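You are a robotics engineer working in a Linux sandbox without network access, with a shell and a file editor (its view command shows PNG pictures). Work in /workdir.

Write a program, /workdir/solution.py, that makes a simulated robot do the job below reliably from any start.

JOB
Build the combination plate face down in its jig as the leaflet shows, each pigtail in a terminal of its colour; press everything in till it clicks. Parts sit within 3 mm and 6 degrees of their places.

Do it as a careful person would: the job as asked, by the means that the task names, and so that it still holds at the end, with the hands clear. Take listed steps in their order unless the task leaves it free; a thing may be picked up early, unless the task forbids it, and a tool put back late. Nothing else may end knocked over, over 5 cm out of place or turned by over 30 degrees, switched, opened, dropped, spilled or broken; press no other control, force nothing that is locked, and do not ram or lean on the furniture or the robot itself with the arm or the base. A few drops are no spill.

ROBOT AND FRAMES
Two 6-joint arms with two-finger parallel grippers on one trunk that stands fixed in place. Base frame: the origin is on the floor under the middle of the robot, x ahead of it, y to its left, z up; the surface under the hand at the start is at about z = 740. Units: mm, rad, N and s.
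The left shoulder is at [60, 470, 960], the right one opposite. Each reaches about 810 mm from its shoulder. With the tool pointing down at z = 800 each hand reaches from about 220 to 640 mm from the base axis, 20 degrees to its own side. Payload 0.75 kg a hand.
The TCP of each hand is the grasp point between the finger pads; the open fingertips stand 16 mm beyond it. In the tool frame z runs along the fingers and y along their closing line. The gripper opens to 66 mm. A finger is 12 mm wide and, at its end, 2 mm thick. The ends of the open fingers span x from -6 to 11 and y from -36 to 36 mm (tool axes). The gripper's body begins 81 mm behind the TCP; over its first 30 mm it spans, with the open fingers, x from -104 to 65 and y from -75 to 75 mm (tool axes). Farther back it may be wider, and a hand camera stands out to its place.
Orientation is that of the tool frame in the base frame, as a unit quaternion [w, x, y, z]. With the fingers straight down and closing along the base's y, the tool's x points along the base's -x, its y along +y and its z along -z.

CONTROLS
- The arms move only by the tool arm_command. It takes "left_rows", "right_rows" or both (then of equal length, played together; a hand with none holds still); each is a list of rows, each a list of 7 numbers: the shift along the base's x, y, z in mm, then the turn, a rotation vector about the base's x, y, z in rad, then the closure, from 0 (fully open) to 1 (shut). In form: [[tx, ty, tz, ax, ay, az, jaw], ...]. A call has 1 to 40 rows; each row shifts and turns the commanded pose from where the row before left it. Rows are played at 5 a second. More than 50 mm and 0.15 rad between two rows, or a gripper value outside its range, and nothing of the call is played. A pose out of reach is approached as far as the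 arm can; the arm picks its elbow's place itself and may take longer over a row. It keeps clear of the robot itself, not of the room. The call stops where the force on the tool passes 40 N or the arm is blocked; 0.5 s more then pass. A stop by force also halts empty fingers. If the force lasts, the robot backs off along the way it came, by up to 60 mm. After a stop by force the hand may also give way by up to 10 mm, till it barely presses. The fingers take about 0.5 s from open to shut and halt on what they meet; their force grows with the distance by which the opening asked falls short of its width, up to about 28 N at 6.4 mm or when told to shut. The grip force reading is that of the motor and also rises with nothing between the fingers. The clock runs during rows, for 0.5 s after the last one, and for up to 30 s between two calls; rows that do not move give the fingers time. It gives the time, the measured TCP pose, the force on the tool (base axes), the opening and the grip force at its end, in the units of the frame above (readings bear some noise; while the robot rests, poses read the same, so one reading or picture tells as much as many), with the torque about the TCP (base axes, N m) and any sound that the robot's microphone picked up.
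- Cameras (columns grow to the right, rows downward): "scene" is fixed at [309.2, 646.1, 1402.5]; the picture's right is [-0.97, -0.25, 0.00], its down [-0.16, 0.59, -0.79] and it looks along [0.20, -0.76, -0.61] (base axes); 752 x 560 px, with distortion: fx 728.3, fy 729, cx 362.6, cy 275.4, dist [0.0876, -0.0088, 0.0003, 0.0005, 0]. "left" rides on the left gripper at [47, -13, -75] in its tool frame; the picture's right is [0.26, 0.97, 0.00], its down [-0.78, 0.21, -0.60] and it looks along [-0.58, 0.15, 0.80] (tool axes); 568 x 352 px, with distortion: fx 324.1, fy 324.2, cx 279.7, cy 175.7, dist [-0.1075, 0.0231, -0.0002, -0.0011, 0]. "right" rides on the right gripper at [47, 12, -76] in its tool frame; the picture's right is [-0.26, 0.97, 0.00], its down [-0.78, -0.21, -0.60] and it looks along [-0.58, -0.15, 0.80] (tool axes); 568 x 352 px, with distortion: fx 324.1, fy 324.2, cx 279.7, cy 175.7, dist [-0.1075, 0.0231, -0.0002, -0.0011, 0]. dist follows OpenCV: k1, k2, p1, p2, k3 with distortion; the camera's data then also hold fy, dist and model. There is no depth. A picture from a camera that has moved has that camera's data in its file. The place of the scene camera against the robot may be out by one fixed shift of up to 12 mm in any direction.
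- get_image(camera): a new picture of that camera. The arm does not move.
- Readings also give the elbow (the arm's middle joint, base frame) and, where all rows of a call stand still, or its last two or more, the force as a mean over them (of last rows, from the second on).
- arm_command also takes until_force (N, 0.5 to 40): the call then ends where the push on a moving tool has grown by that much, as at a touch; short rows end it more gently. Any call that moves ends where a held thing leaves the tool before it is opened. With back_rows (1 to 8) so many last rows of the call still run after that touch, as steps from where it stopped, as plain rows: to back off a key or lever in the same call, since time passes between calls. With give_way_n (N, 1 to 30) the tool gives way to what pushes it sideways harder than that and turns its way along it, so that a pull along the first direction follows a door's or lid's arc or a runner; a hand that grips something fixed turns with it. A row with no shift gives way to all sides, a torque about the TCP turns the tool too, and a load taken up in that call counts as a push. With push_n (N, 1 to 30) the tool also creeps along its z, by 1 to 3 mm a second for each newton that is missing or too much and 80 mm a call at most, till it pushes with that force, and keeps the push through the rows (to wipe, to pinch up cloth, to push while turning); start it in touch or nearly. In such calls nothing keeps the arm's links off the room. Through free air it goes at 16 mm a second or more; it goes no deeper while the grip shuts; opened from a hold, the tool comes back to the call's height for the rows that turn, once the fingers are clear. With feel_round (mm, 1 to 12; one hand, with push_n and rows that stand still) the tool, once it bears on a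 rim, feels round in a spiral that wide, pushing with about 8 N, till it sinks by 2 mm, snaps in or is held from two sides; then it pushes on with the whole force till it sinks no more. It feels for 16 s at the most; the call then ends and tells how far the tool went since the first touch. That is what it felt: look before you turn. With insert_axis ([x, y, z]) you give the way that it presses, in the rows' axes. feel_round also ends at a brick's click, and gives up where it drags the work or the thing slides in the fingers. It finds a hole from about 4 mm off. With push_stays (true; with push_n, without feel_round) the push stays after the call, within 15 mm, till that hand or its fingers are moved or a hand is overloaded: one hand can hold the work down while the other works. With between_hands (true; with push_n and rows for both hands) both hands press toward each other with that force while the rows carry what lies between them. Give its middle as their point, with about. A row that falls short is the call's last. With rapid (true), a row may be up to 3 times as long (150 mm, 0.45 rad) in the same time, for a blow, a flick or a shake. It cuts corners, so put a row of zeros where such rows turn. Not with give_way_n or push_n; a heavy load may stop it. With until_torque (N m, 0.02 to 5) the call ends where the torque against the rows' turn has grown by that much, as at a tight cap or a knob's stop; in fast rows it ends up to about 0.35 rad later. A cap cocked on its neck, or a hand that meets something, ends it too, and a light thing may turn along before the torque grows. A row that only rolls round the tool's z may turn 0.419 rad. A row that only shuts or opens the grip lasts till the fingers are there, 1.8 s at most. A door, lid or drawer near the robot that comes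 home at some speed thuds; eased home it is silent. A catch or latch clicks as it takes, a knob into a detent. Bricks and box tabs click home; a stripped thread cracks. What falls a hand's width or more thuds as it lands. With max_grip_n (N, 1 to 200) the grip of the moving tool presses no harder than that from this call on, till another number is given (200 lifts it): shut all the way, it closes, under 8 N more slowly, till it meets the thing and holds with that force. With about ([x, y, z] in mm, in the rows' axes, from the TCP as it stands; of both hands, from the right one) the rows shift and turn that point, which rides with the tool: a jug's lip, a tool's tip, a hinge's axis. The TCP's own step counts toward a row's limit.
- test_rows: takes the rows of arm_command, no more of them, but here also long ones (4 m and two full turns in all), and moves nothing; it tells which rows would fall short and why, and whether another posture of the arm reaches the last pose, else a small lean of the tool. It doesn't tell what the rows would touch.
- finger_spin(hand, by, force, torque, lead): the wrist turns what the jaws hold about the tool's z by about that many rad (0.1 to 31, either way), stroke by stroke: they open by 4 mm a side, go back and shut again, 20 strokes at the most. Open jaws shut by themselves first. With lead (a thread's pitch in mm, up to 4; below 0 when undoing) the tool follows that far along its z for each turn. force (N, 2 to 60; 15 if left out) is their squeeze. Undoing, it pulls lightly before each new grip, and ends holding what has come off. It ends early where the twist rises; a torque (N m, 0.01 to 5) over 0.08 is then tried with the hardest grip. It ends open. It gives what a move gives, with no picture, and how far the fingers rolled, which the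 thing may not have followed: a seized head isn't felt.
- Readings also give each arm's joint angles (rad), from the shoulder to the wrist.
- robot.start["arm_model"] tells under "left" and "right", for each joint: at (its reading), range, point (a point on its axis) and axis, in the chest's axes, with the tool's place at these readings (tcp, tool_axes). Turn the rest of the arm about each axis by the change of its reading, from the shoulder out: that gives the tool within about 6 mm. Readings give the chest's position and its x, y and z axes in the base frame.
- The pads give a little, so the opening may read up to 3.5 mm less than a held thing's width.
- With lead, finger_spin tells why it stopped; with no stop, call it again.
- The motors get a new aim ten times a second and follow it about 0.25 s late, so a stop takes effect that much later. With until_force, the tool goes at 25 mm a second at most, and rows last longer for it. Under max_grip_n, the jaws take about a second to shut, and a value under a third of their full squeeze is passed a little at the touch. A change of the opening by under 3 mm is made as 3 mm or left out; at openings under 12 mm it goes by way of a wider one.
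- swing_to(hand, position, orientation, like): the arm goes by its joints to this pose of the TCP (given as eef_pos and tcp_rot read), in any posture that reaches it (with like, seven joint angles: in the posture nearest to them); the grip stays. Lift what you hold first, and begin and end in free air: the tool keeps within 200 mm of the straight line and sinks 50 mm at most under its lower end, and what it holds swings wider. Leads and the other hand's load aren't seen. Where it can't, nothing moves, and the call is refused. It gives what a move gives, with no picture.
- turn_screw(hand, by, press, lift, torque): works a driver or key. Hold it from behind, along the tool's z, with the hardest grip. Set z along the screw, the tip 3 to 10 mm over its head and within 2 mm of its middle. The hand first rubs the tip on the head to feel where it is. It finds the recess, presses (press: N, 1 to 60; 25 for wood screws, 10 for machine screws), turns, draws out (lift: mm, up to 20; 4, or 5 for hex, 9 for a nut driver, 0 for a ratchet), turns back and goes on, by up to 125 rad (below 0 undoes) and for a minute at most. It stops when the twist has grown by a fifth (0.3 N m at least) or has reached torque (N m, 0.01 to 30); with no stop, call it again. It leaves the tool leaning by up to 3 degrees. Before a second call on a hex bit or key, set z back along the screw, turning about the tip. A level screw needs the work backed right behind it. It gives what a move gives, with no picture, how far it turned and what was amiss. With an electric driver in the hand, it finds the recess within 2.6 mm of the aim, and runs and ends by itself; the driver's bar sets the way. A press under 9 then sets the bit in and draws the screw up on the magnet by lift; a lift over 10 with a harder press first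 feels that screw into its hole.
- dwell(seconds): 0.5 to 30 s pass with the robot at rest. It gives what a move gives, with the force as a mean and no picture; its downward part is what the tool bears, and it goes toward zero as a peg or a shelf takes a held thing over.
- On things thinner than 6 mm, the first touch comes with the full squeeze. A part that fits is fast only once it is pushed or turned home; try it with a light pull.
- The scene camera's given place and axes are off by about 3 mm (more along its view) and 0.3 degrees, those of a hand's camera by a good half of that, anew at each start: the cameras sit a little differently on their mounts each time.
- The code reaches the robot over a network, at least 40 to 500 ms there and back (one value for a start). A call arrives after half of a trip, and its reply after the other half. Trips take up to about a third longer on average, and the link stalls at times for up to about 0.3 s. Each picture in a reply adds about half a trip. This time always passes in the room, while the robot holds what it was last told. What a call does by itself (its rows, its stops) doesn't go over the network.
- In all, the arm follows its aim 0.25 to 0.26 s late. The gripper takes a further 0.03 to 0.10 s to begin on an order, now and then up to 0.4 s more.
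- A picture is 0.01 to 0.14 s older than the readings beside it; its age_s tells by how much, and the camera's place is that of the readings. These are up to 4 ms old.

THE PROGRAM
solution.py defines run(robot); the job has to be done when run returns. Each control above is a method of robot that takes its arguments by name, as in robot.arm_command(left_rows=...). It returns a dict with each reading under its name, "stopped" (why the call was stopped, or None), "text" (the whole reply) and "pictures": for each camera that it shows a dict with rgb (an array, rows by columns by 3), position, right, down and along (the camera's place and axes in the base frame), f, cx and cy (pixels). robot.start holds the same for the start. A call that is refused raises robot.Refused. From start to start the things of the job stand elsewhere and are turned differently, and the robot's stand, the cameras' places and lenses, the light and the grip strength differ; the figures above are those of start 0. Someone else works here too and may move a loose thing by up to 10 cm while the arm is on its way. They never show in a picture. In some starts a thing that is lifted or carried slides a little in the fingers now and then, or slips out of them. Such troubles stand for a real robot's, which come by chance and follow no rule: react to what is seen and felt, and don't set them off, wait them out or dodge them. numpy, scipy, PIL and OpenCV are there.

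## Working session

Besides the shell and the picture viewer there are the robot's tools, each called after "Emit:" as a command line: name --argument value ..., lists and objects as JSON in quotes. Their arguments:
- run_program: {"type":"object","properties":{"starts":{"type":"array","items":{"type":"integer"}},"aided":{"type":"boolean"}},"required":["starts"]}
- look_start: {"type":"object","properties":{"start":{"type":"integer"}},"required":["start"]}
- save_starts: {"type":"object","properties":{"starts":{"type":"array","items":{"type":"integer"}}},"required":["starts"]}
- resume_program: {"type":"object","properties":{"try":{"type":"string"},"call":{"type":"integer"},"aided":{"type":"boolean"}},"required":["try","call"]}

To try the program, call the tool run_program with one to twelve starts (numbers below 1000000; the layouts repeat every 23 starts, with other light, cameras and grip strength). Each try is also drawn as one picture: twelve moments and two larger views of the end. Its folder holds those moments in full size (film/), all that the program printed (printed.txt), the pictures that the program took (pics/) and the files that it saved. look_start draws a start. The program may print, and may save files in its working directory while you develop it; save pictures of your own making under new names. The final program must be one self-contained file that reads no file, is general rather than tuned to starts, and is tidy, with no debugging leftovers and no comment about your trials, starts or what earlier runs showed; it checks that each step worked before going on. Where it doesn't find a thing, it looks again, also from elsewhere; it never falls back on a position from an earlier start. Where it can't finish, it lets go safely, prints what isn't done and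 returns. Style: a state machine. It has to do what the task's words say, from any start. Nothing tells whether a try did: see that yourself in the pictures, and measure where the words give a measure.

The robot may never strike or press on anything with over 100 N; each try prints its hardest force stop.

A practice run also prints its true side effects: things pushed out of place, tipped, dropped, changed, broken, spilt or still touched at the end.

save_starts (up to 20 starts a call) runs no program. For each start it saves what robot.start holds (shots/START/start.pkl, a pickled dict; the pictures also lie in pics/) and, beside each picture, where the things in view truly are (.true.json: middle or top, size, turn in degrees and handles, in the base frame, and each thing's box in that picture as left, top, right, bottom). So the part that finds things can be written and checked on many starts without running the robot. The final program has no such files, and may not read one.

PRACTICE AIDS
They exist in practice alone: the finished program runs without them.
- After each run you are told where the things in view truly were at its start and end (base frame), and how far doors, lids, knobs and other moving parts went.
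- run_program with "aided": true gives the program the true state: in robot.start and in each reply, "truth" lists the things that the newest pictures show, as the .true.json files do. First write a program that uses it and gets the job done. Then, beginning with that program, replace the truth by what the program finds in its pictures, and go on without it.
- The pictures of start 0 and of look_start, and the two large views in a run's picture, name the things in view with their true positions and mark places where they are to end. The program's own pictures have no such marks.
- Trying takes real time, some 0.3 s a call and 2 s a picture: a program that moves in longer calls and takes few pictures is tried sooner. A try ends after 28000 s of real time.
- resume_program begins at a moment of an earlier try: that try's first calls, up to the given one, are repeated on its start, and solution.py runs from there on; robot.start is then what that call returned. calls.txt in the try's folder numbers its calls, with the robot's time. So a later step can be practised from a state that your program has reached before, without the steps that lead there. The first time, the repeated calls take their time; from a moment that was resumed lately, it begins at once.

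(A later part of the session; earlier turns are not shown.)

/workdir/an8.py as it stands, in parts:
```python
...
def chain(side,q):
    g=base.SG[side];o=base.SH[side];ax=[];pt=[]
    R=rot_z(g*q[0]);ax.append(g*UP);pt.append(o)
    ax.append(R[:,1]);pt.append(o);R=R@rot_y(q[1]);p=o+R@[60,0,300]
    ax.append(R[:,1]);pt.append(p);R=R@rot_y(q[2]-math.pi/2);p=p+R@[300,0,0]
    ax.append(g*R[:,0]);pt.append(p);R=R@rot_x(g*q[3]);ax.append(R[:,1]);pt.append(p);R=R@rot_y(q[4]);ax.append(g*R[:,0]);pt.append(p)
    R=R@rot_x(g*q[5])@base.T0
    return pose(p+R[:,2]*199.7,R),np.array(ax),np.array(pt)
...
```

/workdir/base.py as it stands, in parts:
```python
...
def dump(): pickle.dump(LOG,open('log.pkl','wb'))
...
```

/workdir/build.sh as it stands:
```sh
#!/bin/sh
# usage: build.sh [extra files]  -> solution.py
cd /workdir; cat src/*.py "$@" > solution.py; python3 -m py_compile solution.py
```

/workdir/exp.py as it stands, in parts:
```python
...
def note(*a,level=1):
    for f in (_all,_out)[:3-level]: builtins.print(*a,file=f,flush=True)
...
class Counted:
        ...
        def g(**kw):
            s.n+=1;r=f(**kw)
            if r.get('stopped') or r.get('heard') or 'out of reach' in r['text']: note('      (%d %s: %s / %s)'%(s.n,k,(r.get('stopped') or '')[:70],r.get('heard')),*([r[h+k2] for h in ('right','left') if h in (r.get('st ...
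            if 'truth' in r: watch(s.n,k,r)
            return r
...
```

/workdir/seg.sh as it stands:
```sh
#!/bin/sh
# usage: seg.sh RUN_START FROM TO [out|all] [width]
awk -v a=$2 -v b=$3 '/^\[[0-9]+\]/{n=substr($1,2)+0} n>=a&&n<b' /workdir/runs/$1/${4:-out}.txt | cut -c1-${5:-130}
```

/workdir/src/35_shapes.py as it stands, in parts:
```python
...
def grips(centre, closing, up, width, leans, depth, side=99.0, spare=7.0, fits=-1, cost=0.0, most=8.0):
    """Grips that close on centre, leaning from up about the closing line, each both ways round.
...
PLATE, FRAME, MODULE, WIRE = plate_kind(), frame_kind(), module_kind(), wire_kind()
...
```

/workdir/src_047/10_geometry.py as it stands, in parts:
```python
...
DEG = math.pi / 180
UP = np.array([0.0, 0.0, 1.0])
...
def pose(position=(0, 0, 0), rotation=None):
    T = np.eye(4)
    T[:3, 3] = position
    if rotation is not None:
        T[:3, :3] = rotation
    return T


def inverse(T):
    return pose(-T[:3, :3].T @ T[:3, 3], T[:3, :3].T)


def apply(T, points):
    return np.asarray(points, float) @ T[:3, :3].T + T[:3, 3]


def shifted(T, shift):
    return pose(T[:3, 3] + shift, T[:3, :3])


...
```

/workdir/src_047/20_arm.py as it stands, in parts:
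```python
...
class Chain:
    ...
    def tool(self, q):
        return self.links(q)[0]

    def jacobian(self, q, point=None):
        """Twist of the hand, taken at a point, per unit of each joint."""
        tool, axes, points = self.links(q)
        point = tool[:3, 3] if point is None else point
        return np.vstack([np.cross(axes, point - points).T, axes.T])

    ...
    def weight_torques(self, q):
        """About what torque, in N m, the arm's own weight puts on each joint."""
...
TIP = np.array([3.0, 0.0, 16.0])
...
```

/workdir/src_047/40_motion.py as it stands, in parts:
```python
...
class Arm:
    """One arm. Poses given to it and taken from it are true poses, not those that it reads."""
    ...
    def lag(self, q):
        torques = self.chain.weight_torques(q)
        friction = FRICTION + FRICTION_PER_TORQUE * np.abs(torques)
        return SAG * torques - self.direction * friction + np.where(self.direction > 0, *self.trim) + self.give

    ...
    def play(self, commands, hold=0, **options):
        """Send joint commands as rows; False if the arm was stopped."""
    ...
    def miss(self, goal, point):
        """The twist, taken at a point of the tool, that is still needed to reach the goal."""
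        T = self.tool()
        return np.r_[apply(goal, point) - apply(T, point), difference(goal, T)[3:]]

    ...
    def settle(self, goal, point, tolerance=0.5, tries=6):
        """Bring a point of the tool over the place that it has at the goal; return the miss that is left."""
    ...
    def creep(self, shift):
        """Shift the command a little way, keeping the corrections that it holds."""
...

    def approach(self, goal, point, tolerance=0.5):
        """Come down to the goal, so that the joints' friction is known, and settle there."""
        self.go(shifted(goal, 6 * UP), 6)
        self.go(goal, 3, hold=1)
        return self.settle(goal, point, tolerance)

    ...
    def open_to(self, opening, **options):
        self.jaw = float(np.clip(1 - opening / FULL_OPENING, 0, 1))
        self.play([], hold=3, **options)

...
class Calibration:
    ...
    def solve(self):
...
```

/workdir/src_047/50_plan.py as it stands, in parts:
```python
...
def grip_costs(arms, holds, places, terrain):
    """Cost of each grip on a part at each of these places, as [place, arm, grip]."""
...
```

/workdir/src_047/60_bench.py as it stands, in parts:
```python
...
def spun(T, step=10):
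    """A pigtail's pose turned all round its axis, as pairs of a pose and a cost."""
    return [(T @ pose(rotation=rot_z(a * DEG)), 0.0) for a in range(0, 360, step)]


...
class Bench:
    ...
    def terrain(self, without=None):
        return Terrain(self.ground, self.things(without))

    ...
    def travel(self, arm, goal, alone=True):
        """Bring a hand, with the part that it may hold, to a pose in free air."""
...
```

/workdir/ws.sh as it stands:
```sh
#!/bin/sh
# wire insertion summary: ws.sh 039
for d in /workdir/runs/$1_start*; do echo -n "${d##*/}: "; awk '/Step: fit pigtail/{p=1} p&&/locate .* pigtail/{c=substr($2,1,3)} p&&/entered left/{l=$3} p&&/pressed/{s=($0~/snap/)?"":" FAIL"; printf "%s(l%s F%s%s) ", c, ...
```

```bash
cd /workdir; cp -r src src_047
cat > tr.sh <<'E'
#!/bin/sh
# troubles of a batch: tr.sh 047
for d in /workdir/runs/$1_start*; do echo "== ${d##*_}: $(grep -E "Trouble|Traceback|Error|done|is built" $d/out.txt | cut -c1-75 | sed 's/Trouble: //; s/the //g; s/ pigtail//; s/ where it has to go//; s/ out of fingers//' | tr '\n' ';' | cut -c1-${2:-500})"; done
E
chmod +x tr.sh; ./tr.sh 047; grep -h "stopped in" runs/047_*/out.txt | sed 's/arm_command: stopped in //; s/the force on the tool passed its limi//' | cut -c7-150
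```

```text
== start13: [1186] The plate is built.;
== start14: [1188] The plate is built.;
== start15: [147] plate does not lie flat in jig;[1041] blue lies so in hand that it cannot be plac;[1388] black lies so in hand that it cannot be pla;[1458] black slipped;[1517] black slipped;[1848] white lies so in hand that it cannot be pla;[1868] white has turned too far in hand;[1994] The plate is built.;
== start16: [628] socket did not click;[957] blue lies so in hand that it cannot be place;[1133] blue lies so in hand that it cannot be plac;[1294] plate has left its place in jig;[1419] green did not click;[1567] fingers missed green;[1605] fingers missed green;[1619] no hand can take green;[1632] no hand can take green;[1635] Not done: green, red pigtail, black pigtail, brown pigtail, ;
== start17: [904] blue has turned too far in hand;[1443] yellow was not seen well in hand;[1453] yellow was not seen well in hand;[1505] no hand can take yellow;[1518] no hand can take yellow;[1531] no hand can take yellow;[1544] no hand can take yellow;[1557] no hand can take yellow;[1560] Not done: yellow, white pigtail;
== start18: [935] red did not click;[1270] yellow did not click;[1451] The plate is built.;
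== start19: [445] module slipped;[1243] The plate is built.;
== start4: [1246] white did not click;[1378] The plate is built.;
== start6: [358] socket slipped;[1026] bell push did not click;[1606] The plate is built.;
== start8: [293] socket is no longer there;[1472] white has turned too far in hand;[1474] white lies so in hand that it cannot be pla;[1512] fingers missed white;[1566] fingers missed white;[1621] fingers missed white;[1650] fingers missed white;[1683] fingers missed white;[1686] Not done: white;
(780 row 4 (right hand): t  / None) [-11.0, -7.3, 0.8] [0.614, 1.093, 0.0, 0.768, 0.651, 0.946, -1.283]
(1458 row 18 (right hand): t / None) [7.9, 6.0, -0.4] [0.62, 1.018, 0.0, 0.7, -0.169, 1.346, 0.188]
(1517 row 5 (right hand): the held thing left the tool; the comma / None) [3.0, 3.2, 1.3] [0.496, 0.763, 0.0, 1.049, 0.253, 1.098, -1.065] [-1.0
(615 row 4 (right hand): t  / None) [0.1, -1.7, 5.0] [0.733, 0.988, 0.0, 0.887, 0.353, 0.983, -0.941]
(445 row 8 (right hand): the held thing left the tool; the comma / thud) [2.4, 2.0, 0.8] [0.251, 0.606, 0.0, 1.232, 0.058, 1.243, -0.218] [-1.1,
(603 row 3 (right hand): t  / None) [-8.2, -5.9, -1.5] [0.695, 0.941, 0.0, 0.942, 0.227, 1.108, -0.922]
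(358 row 7 (right hand): the held thing left the tool; the comma / None) [-4.2, -3.1, -0.7] [0.695, 0.902, 0.0, 0.951, 0.602, 1.077, -1.271] [-1
(1015 row 4 (right hand): t  / None) [-11.8, -8.3, -0.5] [0.62, 1.141, 0.0, 0.564, 0.305, 1.265, 2.236]
(1022 row 4 (right hand): t  / None) [-12.2, -9.1, -1.0] [0.618, 1.131, 0.0, 0.595, 0.311, 1.241, 2.22]
```

```bash
cd /workdir && ./ws.sh 047 | sed 's/047_start//; s/ FAIL/!/g'; cat seg.sh | tail -2; F='grep -v "sits plate\|anchor\|locate plate\|width 2\|take miss\|hover"'; sed -n '/Step: fit pigtail/,/1133\]/p' runs/047_start16/out.txt | eval $F | cut -c1-120 | head -40
```

```text
13: blu(l4.1 F13) gre(l4.1 F10) red(l12.5 F15) bla(l4.3 F10) bro(l1.7 F10) yel(l3.1 F13) whi(l2.5 F10) 
14: blu(l2.6 F10) gre(l3.0 F13) red(l4.4 F13) bla(l3.2 F13) bro(l4.4 F13) yel(l4.0 F10) whi(l3.6 F13) 
15: blu(l12.3 F7!) blu(l13.8 F7!) blu(l2.6 F13) gre(l17.8 F13) red(l6.8 F13) bla(l11.3 F7!) bla(l0.9 F13) bro(l4.5 F13) yel(l2.8 F15) whi(l10.1 F7!) whi(l9.2 F19!) whi(l3.9 F15) 
16: blu(l28.7 F13!) blu(l12.5 F7!) blu(l34.8 F7!) blu(l4.3 F13) gre(l13.3 F7!) gre(l13.5 F7!) gre(l13.0 F7!) 
17: blu(l11.0 F7!) blu(l12.9 F7!) blu(l14.3 F15) gre(l11.2 F7!) gre(l3.6 F13) red(l4.6 F13) bla(l13.8 F7!) bla(l4.1 F13) bro(l3.5 F13) yel(l8.9 F19!) 
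18: blu(l4.7 F13) gre(l13.6 F13) red(l12.8 F7!) red(l10.9 F7!) red(l11.8 F7!) red(l4.8 F13) bla(l4.2 F13) bro(l3.9 F13) yel(l19.7 F7!) yel(l13.3 F7!) yel(l3.2 F10!) yel(l9.8 F7!) yel(l4.3 F10) whi(l4.3 F13) 
19: blu(l10.8 F15) gre(l16.2 F13) red(l7.9 F13) bla(l3.5 F10) bro(l4.1 F10) yel(l13.3 F7!) yel(l11.3 F7!) yel(l3.1 F13) whi(l9.8 F7!) whi(l1.0 F10) 
4: blu(l4.6 F15) gre(l3.4 F10) red(l2.7 F15) bla(l3.7 F13) bro(l2.6 F13) yel(l12.6 F13) whi(l6.5 F21!) whi(l4.2 F7!) whi(l3.8 F10!) whi(l4.3 F15) 
6: blu(l9.4 F17) gre(l3.3 F13) red(l3.3 F17) bla(l17.8 F13) bro(l9.9 F10) yel(l11.8 F10) whi(l11.1 F7!) whi(l7.0 F7) 
8: blu(l10.9 F21!) blu(l16.3 F13) gre(l12.0 F7!) gre(l9.2 F10) red(l12.4 F10) bla(l11.2 F7!) bla(l2.1 F13) bro(l3.3 F13) yel(l12.4 F13) 
# usage: seg.sh RUN_START FROM TO [out|all] [width]
awk -v a=$2 -v b=$3 '/^\[[0-9]+\]/{n=substr($1,2)+0} n>=a&&n<b' /workdir/runs/$1/${4:-out}.txt | cut -c1-${5:-130}
[892] Step: fit pigtail
  locate blue pigtail 0.68 n46 [ 546.4 -171.7  788. ] moved [0.1 -0.1 -0.0 | -0.0 0.3 -0.0]
  move right cost 0.8 width 3.5 own 0.15 lean [17, 15] True [498. -10. 780.]
  held 0.77 n39 [-3.6 -3.5 -4.3 | -0.1 -0.5 0.2] dist 253 face 1.00
  held 0.70 n38 [1.3 1.5 -2.1 | 1.0 -1.1 -0.2] dist 278 face 1.00
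  held 0.70 n39 [0.2 -0.0 -0.4 | -0.2 0.4 0.0] dist 278 face 1.00
  enter miss 0.7 [0.6 -0.4 9.8 | 0.4 0.0 -0.2]
  entered left 28.7 [5.5 4.6 28.7 | 1.7 -1.3 0.2] -2.2
      TRUTH 953 white socket module [-1, 0, -3] t2
  pressed 13 Fz 18 [ 28.7  17.8   9.2 -14.7] []
[957] Trouble: the blue pigtail lies so in the hand that it cannot be placed
  held 0.55 n16 [0.5 10.6 11.6 | 9.7 -0.2 -0.5] dist 207 face 0.85
  held 0.68 n12 [-0.1 0.7 0.1 | 0.2 0.6 0.0] dist 219 face 0.85
  held 0.66 n12 [0.2 -0.5 -0.1 | -1.3 0.1 0.0] dist 219 face 0.85
  enter miss 0.3 [-0.0 -0.3 15.4 | -0.2 1.0 0.1]
  entered left 10.9 [5.0 1.0 10.9 | 0.1 -0.2 0.0] 4.0
  held 0.68 n12 [-0.1 0.0 0.0 | 0.1 -0.0 -0.0] dist 219 face 0.85
  enter miss 0.1 [0.1 -0.1 17.0 | 0.0 0.0 0.0]
  entered left 10.8 [2.9 2.2 10.8 | 0.6 -0.7 -0.1] 8.7
  held 0.65 n11 [0.0 -0.7 1.4 | -0.3 0.1 -0.0] dist 221 face 0.84
  held 0.66 n11 [-0.3 0.7 -1.4 | 0.3 -0.2 -0.0] dist 219 face 0.85
  held 0.68 n12 [0.4 -0.4 0.2 | -1.1 0.1 -0.1] dist 220 face 0.85
  enter miss 0.4 [0.3 -0.3 16.2 | -0.6 0.4 0.1]
  entered left 9.9 [2.3 0.8 9.9 | -0.4 -0.1 -0.0] 9.7
[1048] Step: fit pigtail
  locate blue pigtail 0.77 n59 [ 547.2 -172.7  790.3] moved [-2.4 -0.8 -8.3 | 4.0 1.8 -5.3]
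  move right cost 0.8 width 3.5 own 0.3 lean [17, 20] True [506. -10. 780.]
  held 0.81 n35 [2.3 2.4 0.3 | 1.7 -2.0 0.0] dist 250 face 1.00
  held 0.70 n32 [-0.8 -0.2 -0.6 | -0.1 0.6 0.1] dist 276 face 1.00
  enter miss 1.9 [-1.4 -1.2 13.3 | -0.7 0.9 0.1]
  entered left 12.5 [2.8 3.1 12.5 | 0.2 0.0 0.0] 4.0
  pressed 7 Fz 9 [12.5 12.1] []
  held 0.83 n32 [3.0 2.5 0.8 | 3.2 -3.0 0.2] dist 249 face 1.00
  held 0.73 n28 [-0.6 -0.4 -0.2 | -0.1 -0.0 0.0] dist 274 face 1.00
  enter miss 0.5 [0.5 0.2 15.6 | -0.4 0.5 0.1]
  entered left 34.8 [6.4 6.3 34.8 | 1.2 -1.0 0.1] -0.3
  pressed 7 Fz 0 [34.8 40.7] []
[1133] Trouble: the blue pigtail lies so in the hand that it cannot be placed
[1205] Step: fit pigtail
  locate blue pigtail 0.72 n47 [ 543.6 -169.5  789.3] moved [-0.4 1.4 -0.6 | 0.4 -3.2 0.1]
```

```bash
cd /workdir && for d in runs/047_start*; do awk -v d=${d##*t} '/Step: fit pigtail/{p=1} p&&/enter miss/{s=d" "$4$5","$6": ";on=1;next} on&&/lower/{gsub(/[\[\]]/," ");s=s sprintf("(%.1f %.1f %.1f F%.0f)",-$2,-$3,4-$4,$5)} on&&/entered left/{if($3>6)print s;on=0}' $d/all.txt; done | cut -c1-190 | head -50
```

```text
13 [-0.80.3,14.8: (1.7 -1.7 13.8 F3)(2.3 -2.0 12.6 F10)(2.9 -2.0 12.5 F12)
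15 [-0.10.1,14.7: (1.8 1.2 15.9 F2)(3.0 2.4 13.1 F5)(4.9 4.3 12.3 F10)
15 [0.1-0.4,13.2: (2.8 2.0 14.4 F2)(2.7 3.1 13.8 F-1)
15 [-0.10.4,18.2: (0.7 0.6 18.3 F1)(2.9 1.2 16.1 F3)(2.5 1.4 13.1 F4)(4.4 2.0 12.6 F12)
15 [-1.1-0.6,10.8: (2.8 3.1 17.8 F3)
15 [0.70.9,14.4: (1.4 0.6 12.2 F1)(1.8 0.6 9.4 F3)(1.8 0.3 8.3 F4)(3.0 1.3 6.8 F3)
15 [1.81.4,17.4: (2.2 3.1 15.8 F2)(3.1 4.3 11.5 F10)(4.5 5.1 11.6 F11)(5.8 6.2 11.3 F12)
15 [0.1-0.3,16.9: (1.3 1.9 16.4 F3)(1.8 2.1 14.1 F2)(1.8 2.4 10.5 F3)(4.1 4.2 10.1 F11)
15 [0.20.3,18.2: (1.4 1.9 17.7 F2)(2.6 2.9 14.6 F3)(2.7 3.2 11.2 F3)(2.9 3.4 9.2 F3)(4.9 5.2 9.2 F11)
16 [0.6-0.4,9.8: (5.5 4.5 28.8 F-2)
16 [-0.0-0.3,15.4: (3.1 0.2 18.0 F1)(4.9 1.1 15.2 F2)(5.0 1.0 13.4 F4)
16 [0.1-0.1,17.0: (1.5 1.6 18.2 F2)(1.9 1.9 14.6 F2)(1.8 1.9 13.4 F4)(3.0 2.2 13.3 F9)
16 [0.3-0.3,16.2: (0.4 -0.1 17.8 F3)(1.3 0.5 13.2 F1)(2.0 0.7 13.0 F5)(2.4 0.8 12.4 F10)
16 [-1.4-1.2,13.3: (1.2 1.4 14.9 F1)(2.8 3.1 12.5 F4)
16 [0.50.2,15.6: (6.4 6.3 34.9 F-0)
16 [0.0-0.1,16.2: (1.3 0.5 16.7 F1)(2.5 1.4 15.6 F2)(3.7 2.1 14.3 F4)
16 [-0.2-0.2,15.5: (1.1 0.9 18.7 F2)(2.4 2.2 16.6 F2)(3.6 3.1 14.3 F2)
16 [0.3-0.8,13.6: (0.7 2.5 15.0 F3)(2.2 3.4 13.3 F10)
16 [0.0-0.2,16.2: (-0.2 -0.6 13.5 F1)(1.4 1.2 13.8 F4)(3.2 2.3 13.5 F12)
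16 [-0.10.2,14.7: (1.1 2.3 15.4 F-1)(1.5 2.8 13.0 F0)(1.6 2.9 13.0 F3)
16 [-0.10.2,17.2: (-0.1 0.1 16.4 F2)(1.5 2.0 14.3 F2)(2.5 2.6 14.4 F4)(4.7 4.0 14.2 F10)
16 [0.5-0.4,17.1: (1.6 1.4 17.6 F1)(2.2 1.8 14.6 F1)(3.0 2.1 13.5 F5)(5.5 3.8 13.4 F6)
16 [0.2-0.2,15.9: (1.2 1.3 18.1 F2)(3.1 2.6 15.8 F3)(3.5 2.7 13.0 F3)(4.4 3.4 12.7 F7)
17 [0.4-0.2,17.8: (2.0 1.0 16.8 F3)(2.2 1.7 11.5 F10)(3.5 2.8 11.3 F12)(4.3 3.8 11.0 F12)
17 [0.10.3,15.7: (1.8 1.9 16.2 F2)(2.7 2.5 14.1 F1)(3.2 2.9 13.9 F4)
17 [-0.30.0,16.4: (1.6 1.0 16.3 F1)(2.2 1.3 13.9 F2)(4.2 2.4 13.8 F10)(5.6 3.8 13.6 F11)
17 [0.00.5,16.8: (1.4 0.9 18.6 F3)(2.3 1.1 14.5 F3)(3.0 1.3 13.4 F7)(4.1 2.2 13.3 F8)
17 [0.50.0,15.4: (1.7 1.7 14.2 F3)(2.4 2.6 13.0 F4)(3.7 3.9 12.9 F6)
17 [-2.2-2.0,9.2: (-0.0 0.3 14.3 F-2)
17 [-0.10.0,17.2: (1.3 1.6 17.7 F2)(2.0 2.6 15.6 F3)(2.3 2.7 11.6 F2)(4.4 4.5 11.2 F12)
17 [-0.40.1,18.1: (1.1 1.4 16.8 F3)(1.6 2.0 14.7 F3)(2.2 2.9 13.8 F8)
17 [-0.4-0.0,15.3: (-0.7 -0.8 10.3 F1)(0.0 -0.2 8.9 F2)(1.8 1.2 8.9 F6)(2.8 2.3 8.9 F8)
18 [0.30.5,17.6: (1.2 1.1 15.3 F3)(1.6 1.7 13.8 F4)(3.3 2.4 13.6 F12)
18 [0.40.2,15.5: (0.3 0.1 13.5 F2)(0.9 1.2 12.8 F8)(2.1 2.0 12.8 F13)
18 [-0.8-0.6,12.8: (0.4 -0.6 11.1 F0)(2.8 1.5 11.0 F13)(3.2 1.7 10.9 F14)
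18 [-0.1-0.5,14.9: (0.5 0.4 11.9 F8)(1.3 0.8 11.8 F12)(2.3 1.6 11.8 F12)
18 [-0.5-0.0,19.7: (1.1 1.6 19.8 F6)(1.5 2.0 19.7 F9)
18 [-1.2-0.5,15.3: (-0.8 -0.1 13.7 F2)(1.8 1.8 13.6 F7)(2.6 2.7 13.3 F15)
18 [-0.50.1,18.0: (1.6 1.5 16.2 F3)(2.2 2.0 13.6 F2)(2.1 1.6 10.1 F4)(3.1 2.3 9.8 F14)
19 [-1.3-1.1,6.5: (-0.7 -0.6 7.4 F-3)(2.9 1.9 10.8 F3)
19 [-0.70.0,14.0: (2.7 2.0 17.0 F2)(3.7 2.8 16.2 F3)
19 [-0.30.4,15.3: (1.4 2.1 15.7 F2)(1.9 2.0 13.0 F3)(1.8 2.1 8.1 F1)(2.0 2.2 7.9 F5)
19 [0.3-0.1,15.1: (2.3 0.9 16.0 F2)(3.5 1.4 13.9 F3)(3.8 2.1 13.3 F6)
19 [0.0-0.4,14.2: (1.0 0.2 12.9 F1)(2.8 1.1 11.5 F6)(4.0 1.7 11.3 F13)
19 [0.2-0.5,17.3: (1.3 0.7 17.7 F2)(1.9 0.8 13.9 F4)(2.5 1.4 10.2 F4)(4.7 2.8 9.8 F13)
4 [-0.1-0.1,17.0: (1.5 0.7 14.6 F2)(2.5 1.4 13.1 F3)(3.1 1.6 12.6 F10)
4 [-0.20.4,16.1: (0.2 0.7 13.7 F2)(2.0 2.0 12.6 F3)(1.5 1.4 8.0 F3)(2.1 2.1 6.8 F8)(3.8 3.7 6.5 F12)
6 [-0.4-0.3,7.4: (-0.9 -0.8 7.5 F0)(1.3 1.4 9.4 F-1)
6 [0.2-0.6,16.4: (2.8 5.3 19.2 F3)(3.8 6.5 17.8 F3)
6 [0.3-1.0,17.2: (-0.7 1.6 15.9 F0)(2.0 0.6 12.5 F3)(1.7 0.7 10.1 F2)(2.8 1.9 9.9 F5)
```

```bash
cd /workdir && sed -n 1,70p src/20_arm.py | grep -v '^$' | cut -c1-150; cat > t3.py <<'E'
RESUME=['047_start16/ck892']
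def creepB(self,shift,point):
    scale=np.array([0.15,0.15,0.3,0.01,0.01,0.01])
    reluctance=np.diag(1/np.square([0.01,0.02,0.0005,0.01,0.01,0.01]))
    J=self.chain.jacobian(self.q+self.offsets,apply(self.tool(),point))/scale[:,None]
    step=np.linalg.solve(J.T@J+reluctance,J.T@(np.r_[shift,0,0,0]/scale))
    old=self.lag(self.q);moves=np.abs(step)>0.0007
    self.direction=np.where(moves,np.sign(step),self.direction);step=step*moves
    start=self.command+old-self.lag(self.q)
    return self.play([start+step/2,start+step],hold=1)
def patch(job,state):
    L=[];tag=[''];play=Arm.play
    def logged(self,*a,**k):
        q0=self.q;r=play(self,*a,**k);L.append(dict(tag=tag[0],c=self.command,q0=q0,q=self.q,d=self.direction,trim=self.trim.copy(),tq=self.chain.weight_torques(self.q),w=self.wrench,miss=self.miss(*G),text=self.reply['text'][:80]));return r
    arm=job.arms[0];rnd=np.random.default_rng(1);G=[np.eye(4),TIP];Arm.play=logged
    for k in range(48):
        r=rnd.uniform(570,700);az=rnd.uniform(52,62)*DEG;p=np.r_[arm.chain.shoulder[:2]+r*np.array([math.cos(az),math.sin(az)]),780]
        T=spun(pose(p));c=grip_costs([arm],WIRE.grips[:96],[t for t,_ in T],job.terrain())[:,0]+[g.cost for g in WIRE.grips[:96]]
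        i,j=np.unravel_index(np.argmin(c),c.shape)
        if not np.isfinite(c[i,j]): continue
        goal=T[i][0]@WIRE.grips[j].T;pt=inverse(WIRE.grips[j].T)[:3,3];G[:]=goal,pt
        tag[0]='travel';job.travel(arm,shifted(goal,75*UP))
        if k==0: arm.open_to(0)
        tag[0]='approach';arm.approach(shifted(goal,17*UP),pt)
        goal=shifted(goal,np.r_[rnd.normal(0,.8,2),0]);G[0]=goal;tag[0]='wait';_time.sleep(0);arm.play([],hold=10)
        tag[0]='settle';arm.settle(shifted(goal,17*UP),pt);s=''
        for n in range(8):
            m=arm.miss(goal,pt);s+='(%.1f %.1f %.1f)'%(-m[:2]@[math.cos(az),math.sin(az)],-m[:2]@[-math.sin(az),math.cos(az)],-m[2])
            if m[2]>-4.7: break
            tag[0]='AB'[k%2];sh=np.r_[0.7*m[:2],-np.clip(-m[2]-4,1.5,4)]
            creepB(arm,sh,pt) if k%2 else arm.creep(sh)
        note('AB'[k%2],'r%d'%r,s)
    pickle.dump(L,open('moves.pkl','wb'));raise SystemError
E
./build.sh exp.py t3.py
```

```text
# ---------------------------------------------------------------------------
# The arms' kinematics and the hand's shape.
# ---------------------------------------------------------------------------
UPPER_ARM = np.array([59.55, 0.0, 300.0])
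FOREARM = 300.0
HAND = 199.72
REACH = 599.0
JOINT_MIN = np.array([-1.2, -1.7, 0.2, -2.6, 0.2, -2.95])
JOINT_MAX = np.array([2.6, 1.16, 2.9, 2.6, 2.1, 2.95])
COMMAND_MAX = np.array([3.1, 1.215, 3.1, 3.1, 2.19, 3.04])
WRIST_TO_TOOL = rot_y(math.pi / 2)
FULL_OPENING = 66.0
class Chain:
    """Kinematics of one six-joint arm; the left one mirrors the right."""
    def __init__(self, side):
        self.sign = 1.0 if side == 'right' else -1.0
        self.shoulder = np.array([60.0, -470.0 * self.sign, 960.0])
    def links(self, q):
        """The tool's pose, the six joint axes and a point on each."""
        g = self.sign
        upper = rot_z(g * q[0]) @ rot_y(q[1])
        lower = upper @ rot_y(q[2] - math.pi / 2)
        hand = lower @ rot_x(g * q[3]) @ rot_y(q[4])
        elbow = self.shoulder + upper @ UPPER_ARM
        wrist = elbow + lower[:, 0] * FOREARM
        tool = pose(wrist + hand[:, 0] * HAND, hand @ rot_x(g * q[5]) @ WRIST_TO_TOOL)
        axes = np.array([g * UP, upper[:, 1], upper[:, 1], g * lower[:, 0], hand[:, 1], g * hand[:, 0]])
        return tool, axes, np.array([self.shoulder, self.shoulder, elbow, wrist, wrist, wrist])
    def tool(self, q):
        return self.links(q)[0]
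    def jacobian(self, q, point=None):
        """Twist of the hand, taken at a point, per unit of each joint."""
        tool, axes, points = self.links(q)
        point = tool[:3, 3] if point is None else point
        return np.vstack([np.cross(axes, point - points).T, axes.T])
    def joints(self, T):
        """Joint angles for one tool pose or a stack of them, and the wrist's distance from the shoulder."""
        wrist = T[..., :3, 3] - T[..., :3, 2] * HAND - self.shoulder
        upper, bend = np.linalg.norm(UPPER_ARM), math.atan2(UPPER_ARM[0], UPPER_ARM[2])
        distance = np.linalg.norm(wrist, axis=-1)
        d = np.clip(distance, 50.0, upper + FOREARM - 0.01)
        waist = np.arctan2(wrist[..., 1], wrist[..., 0])
        shoulder = (np.arccos(wrist[..., 2] / distance) - bend
                    - np.arccos((upper ** 2 + d * d - FOREARM ** 2) / (2 * upper * d)))
        elbow = math.pi + bend - np.arccos((upper ** 2 + FOREARM ** 2 - d * d) / (2 * upper * FOREARM))
        lower = Rotation.from_euler('ZY', np.stack([waist, shoulder + elbow - math.pi / 2], -1).reshape(-1, 2))
        M = lower.inv().as_matrix().reshape(T[..., :3, :3].shape) @ T[..., :3, :3] @ WRIST_TO_TOOL.T
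        twist, roll = np.arctan2(M[..., 1, 0], -M[..., 2, 0]), np.arctan2(M[..., 0, 1], M[..., 0, 2])
        pitch = np.arccos(np.clip(M[..., 0, 0], -1, 1))
        g = self.sign
        return np.stack([g * waist, shoulder, elbow, g * twist, pitch, g * roll], -1), distance
    def weight_torques(self, q):
        """About what torque, in N m, the arm's own weight puts on each joint."""
        tool, axes, points = self.links(q)
        masses = ((0.8, (points[1] + points[2]) / 2, 2), (0.7, (points[2] + points[3]) / 2, 3),
                  (0.9, apply(tool, [0, 0, -120]), 6))
        return sum(kg * 9.81e-3 * (np.cross(centre - points, -UP) * axes).sum(1) * (np.arange(6) < carriers)
                   for kg, centre, carriers in masses)
```

Emit:
resume_program --try "047_start16" --call 892

```text
start 16: the program ran to its end; ended at 2910 s after 899 calls; force stops 1, the hardest at 40 N; side effects: none; picture: runs/048_start16/film.png
truly, at the start (base frame, mm): white face plate middle [325.0, 77.0, 744.0], turned 43.0 degrees; black module frame middle [515.0, 221.0, 759.0], turned -107.0 degrees; white socket module middle [393.0, -43.0, 751.0], turned -27.0 degrees; cream switch module middle [453.0, -273.0, 751.0], turned -57.0 degrees; grey bell push module middle [455.0, -190.0, 751.0], turned -103.0 degrees; blue pigtail middle [548.0, -168.0, 788.0], turned -90.0 degrees; green pigtail middle [549.0, -200.0, 788.0], turned -90.0 degrees; red pigtail middle [511.0, -167.0, 788.0], turned -90.0 degrees; black pigtail middle [548.0, -232.0, 788.0], turned -90.0 degrees; brown pigtail middle [511.0, -199.0, 788.0], turned -90.0 degrees; yellow pigtail middle [547.0, -264.0, 788.0], turned -90.0 degrees; white pigtail middle [512.0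, -232.0, 788.0], turned -90.0 degrees; third orange terminal lever middle [460.0, -356.0, 776.0], turned to 60.0 degrees (shut 0.0, open 60.0); third blue terminal lever middle [443.0, -364.0, 776.0], turned to 60.0 degrees (shut 0.0, open 60.0); second orange terminal lever middle [469.0, -374.0, 776.0], turned to 60.0 degrees (shut 0.0, open 60.0); second blue terminal lever middle [451.0, -382.0, 776.0], turned to 60.0 degrees (shut 0.0, open 60.0)
truly, at the end (base frame, mm): white face plate middle [489.0, -29.0, 762.0], turned 90.0 degrees; black module frame middle [489.0, -29.0, 768.0], turned -90.0 degrees; white socket module middle [489.0, -6.0, 776.0], turned -90.0 degrees; cream switch module middle [489.0, -29.0, 776.0], turned -90.0 degrees; grey bell push module middle [489.0, -54.0, 775.0], turned -90.0 degrees; blue pigtail middle [548.0, -168.0, 788.0], turned -90.0 degrees; green pigtail middle [549.0, -200.0, 788.0], turned -90.0 degrees; red pigtail middle [511.0, -167.0, 788.0], turned -90.0 degrees; black pigtail middle [548.0, -232.0, 788.0], turned -90.0 degrees; brown pigtail middle [511.0, -199.0, 788.0], turned -90.0 degrees; yellow pigtail middle [547.0, -264.0, 788.0], turned -90.0 degrees; white pigtail middle [512.0, -232.0, 788.0], turned -90.0 degrees; combination plate leaflet middle [738.0, 6.0, 873.0], turned -95.0 degrees
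truly, parts that move: third orange terminal lever turns from 0 (shut) to 60 (open) degrees: 60 at the start, 60 to 60 on the way, 60 at the end; third blue terminal lever turns from 0 (shut) to 60 (open) degrees: 60 at the start, 60 to 60 on the way, 60 at the end; second orange terminal lever turns from 0 (shut) to 60 (open) degrees: 60 at the start, 60 to 60 on the way, 60 at the end; second blue terminal lever turns from 0 (shut) to 60 (open) degrees: 60 at the start, 60 to 60 on the way, 60 at the end; first blue terminal lever turns from 0 (shut) to 60 (open) degrees: 60 at the start, 60 to 60 on the way, 60 at the end
```

```bash
cd /workdir; grep "^[AB] " runs/048_start16/out.txt | sort | cut -c1-110 | awk 'NR%2'
```

```text
A r583 (-0.1 -0.6 16.1)(0.9 -0.0 16.2)(4.5 0.0 16.5)(4.8 -0.3 13.4)(3.6 -0.1 8.9)(4.0 0.1 5.8)(4.1 0.7 3.7)
A r589 (0.0 0.3 17.9)(1.3 0.5 16.7)(3.2 0.3 14.6)(1.9 0.3 9.6)(2.2 0.4 5.6)(1.9 0.2 3.8)
A r606 (-0.8 0.4 12.4)(2.6 -0.7 12.2)(2.5 -0.8 6.0)(1.5 -1.6 2.7)
A r618 (-0.8 -0.4 14.5)(-0.2 -0.5 13.3)(1.1 -0.5 9.6)(3.9 -0.4 8.9)(3.9 -0.4 5.8)(4.0 -0.5 4.4)
A r636 (-0.1 0.7 13.0)(1.1 -1.9 9.0)(1.1 0.0 8.4)(-1.0 0.7 3.6)
A r646 (-0.3 0.7 13.8)(0.1 0.9 10.4)(2.3 -0.5 9.4)(2.7 -0.7 5.1)(1.9 -0.6 3.4)
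A r651 (-1.2 -0.5 17.5)(-1.2 -0.6 12.9)(-0.6 1.0 8.8)(-0.2 0.0 4.1)
A r653 (1.6 -0.7 17.7)(4.4 -0.6 18.1)(3.2 -0.7 11.3)(5.0 -0.8 9.9)(4.6 -0.8 6.2)(4.0 -0.8 4.3)
A r668 (0.2 -0.7 17.8)(0.7 -0.7 15.2)(2.7 -0.7 13.9)(2.7 -0.6 11.0)(2.2 0.6 7.5)(1.0 0.7 0.7)
A r678 (-0.3 -0.5 17.4)(1.0 -0.2 16.0)(1.2 -0.3 12.4)(1.1 -0.1 8.7)(0.7 -0.1 4.4)
A r686 (0.2 -0.5 17.3)(1.9 0.0 15.6)(2.6 -0.0 12.3)(2.6 -0.1 9.1)(2.5 -0.1 5.6)(2.0 -0.1 2.0)
A r696 (-1.0 0.3 16.4)(2.0 1.8 13.3)(3.6 2.0 12.3)(3.7 2.2 9.2)(2.7 2.2 4.7)
B r575 (0.7 0.0 13.9)(0.8 1.1 13.2)(3.9 -0.8 13.3)(-3.7 0.1 7.0)(1.6 0.1 3.1)
B r590 (-0.0 0.5 17.3)(2.1 0.3 17.3)(0.7 0.4 13.9)(-0.4 0.1 10.2)(0.3 0.2 7.9)(1.5 0.4 3.6)
B r597 (-0.2 0.9 16.8)(0.9 -0.1 15.2)(2.0 -0.8 12.0)(-1.9 -0.8 5.5)(2.2 -1.0 4.7)(-0.1 0.0 3.6)
B r605 (0.1 0.0 16.5)(1.3 0.3 15.1)(0.2 0.0 10.4)(-0.6 -0.0 5.7)(0.5 -0.1 4.7)(-0.7 -0.1 1.8)
B r612 (0.1 -0.5 15.3)(0.4 -0.3 13.7)(1.2 -0.4 10.1)(0.2 -0.5 6.6)(0.4 -0.3 5.0)(-0.8 -0.5 1.0)
B r619 (0.3 0.3 16.1)(0.9 0.4 12.5)(2.1 0.5 11.6)(-1.5 0.3 7.1)(-0.7 0.3 1.7)
B r621 (0.4 -0.2 16.2)(1.7 -0.3 14.7)(0.5 -0.2 12.0)(-0.6 -0.1 7.3)(-2.0 -0.1 2.8)
B r638 (1.1 0.6 17.3)(2.9 -0.3 18.7)(0.3 -0.5 16.2)(2.1 -0.3 15.8)(0.1 -0.2 10.4)(-0.7 -0.1 5.1)(-1.3 -0.2 2.3
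B r657 (0.2 -0.3 16.8)(1.4 -0.0 15.3)(-0.4 -0.1 10.1)(0.1 0.0 8.8)(0.9 -0.3 6.7)(1.1 -0.9 4.0)
B r674 (-0.1 0.4 18.2)(0.2 0.6 13.7)(2.7 0.5 14.5)(-3.1 0.7 5.2)(1.4 0.6 6.5)(0.0 0.6 4.2)
B r678 (0.2 0.3 12.7)(1.4 -0.4 13.1)(1.3 0.1 10.8)(1.8 0.6 10.0)(-0.9 0.7 5.6)(-2.0 0.5 -0.1)
B r696 (0.5 0.1 20.0)(2.0 0.1 18.2)(-3.0 0.2 8.8)(0.1 0.2 5.6)(1.6 -0.4 6.5)(0.3 -0.6 4.0)
```

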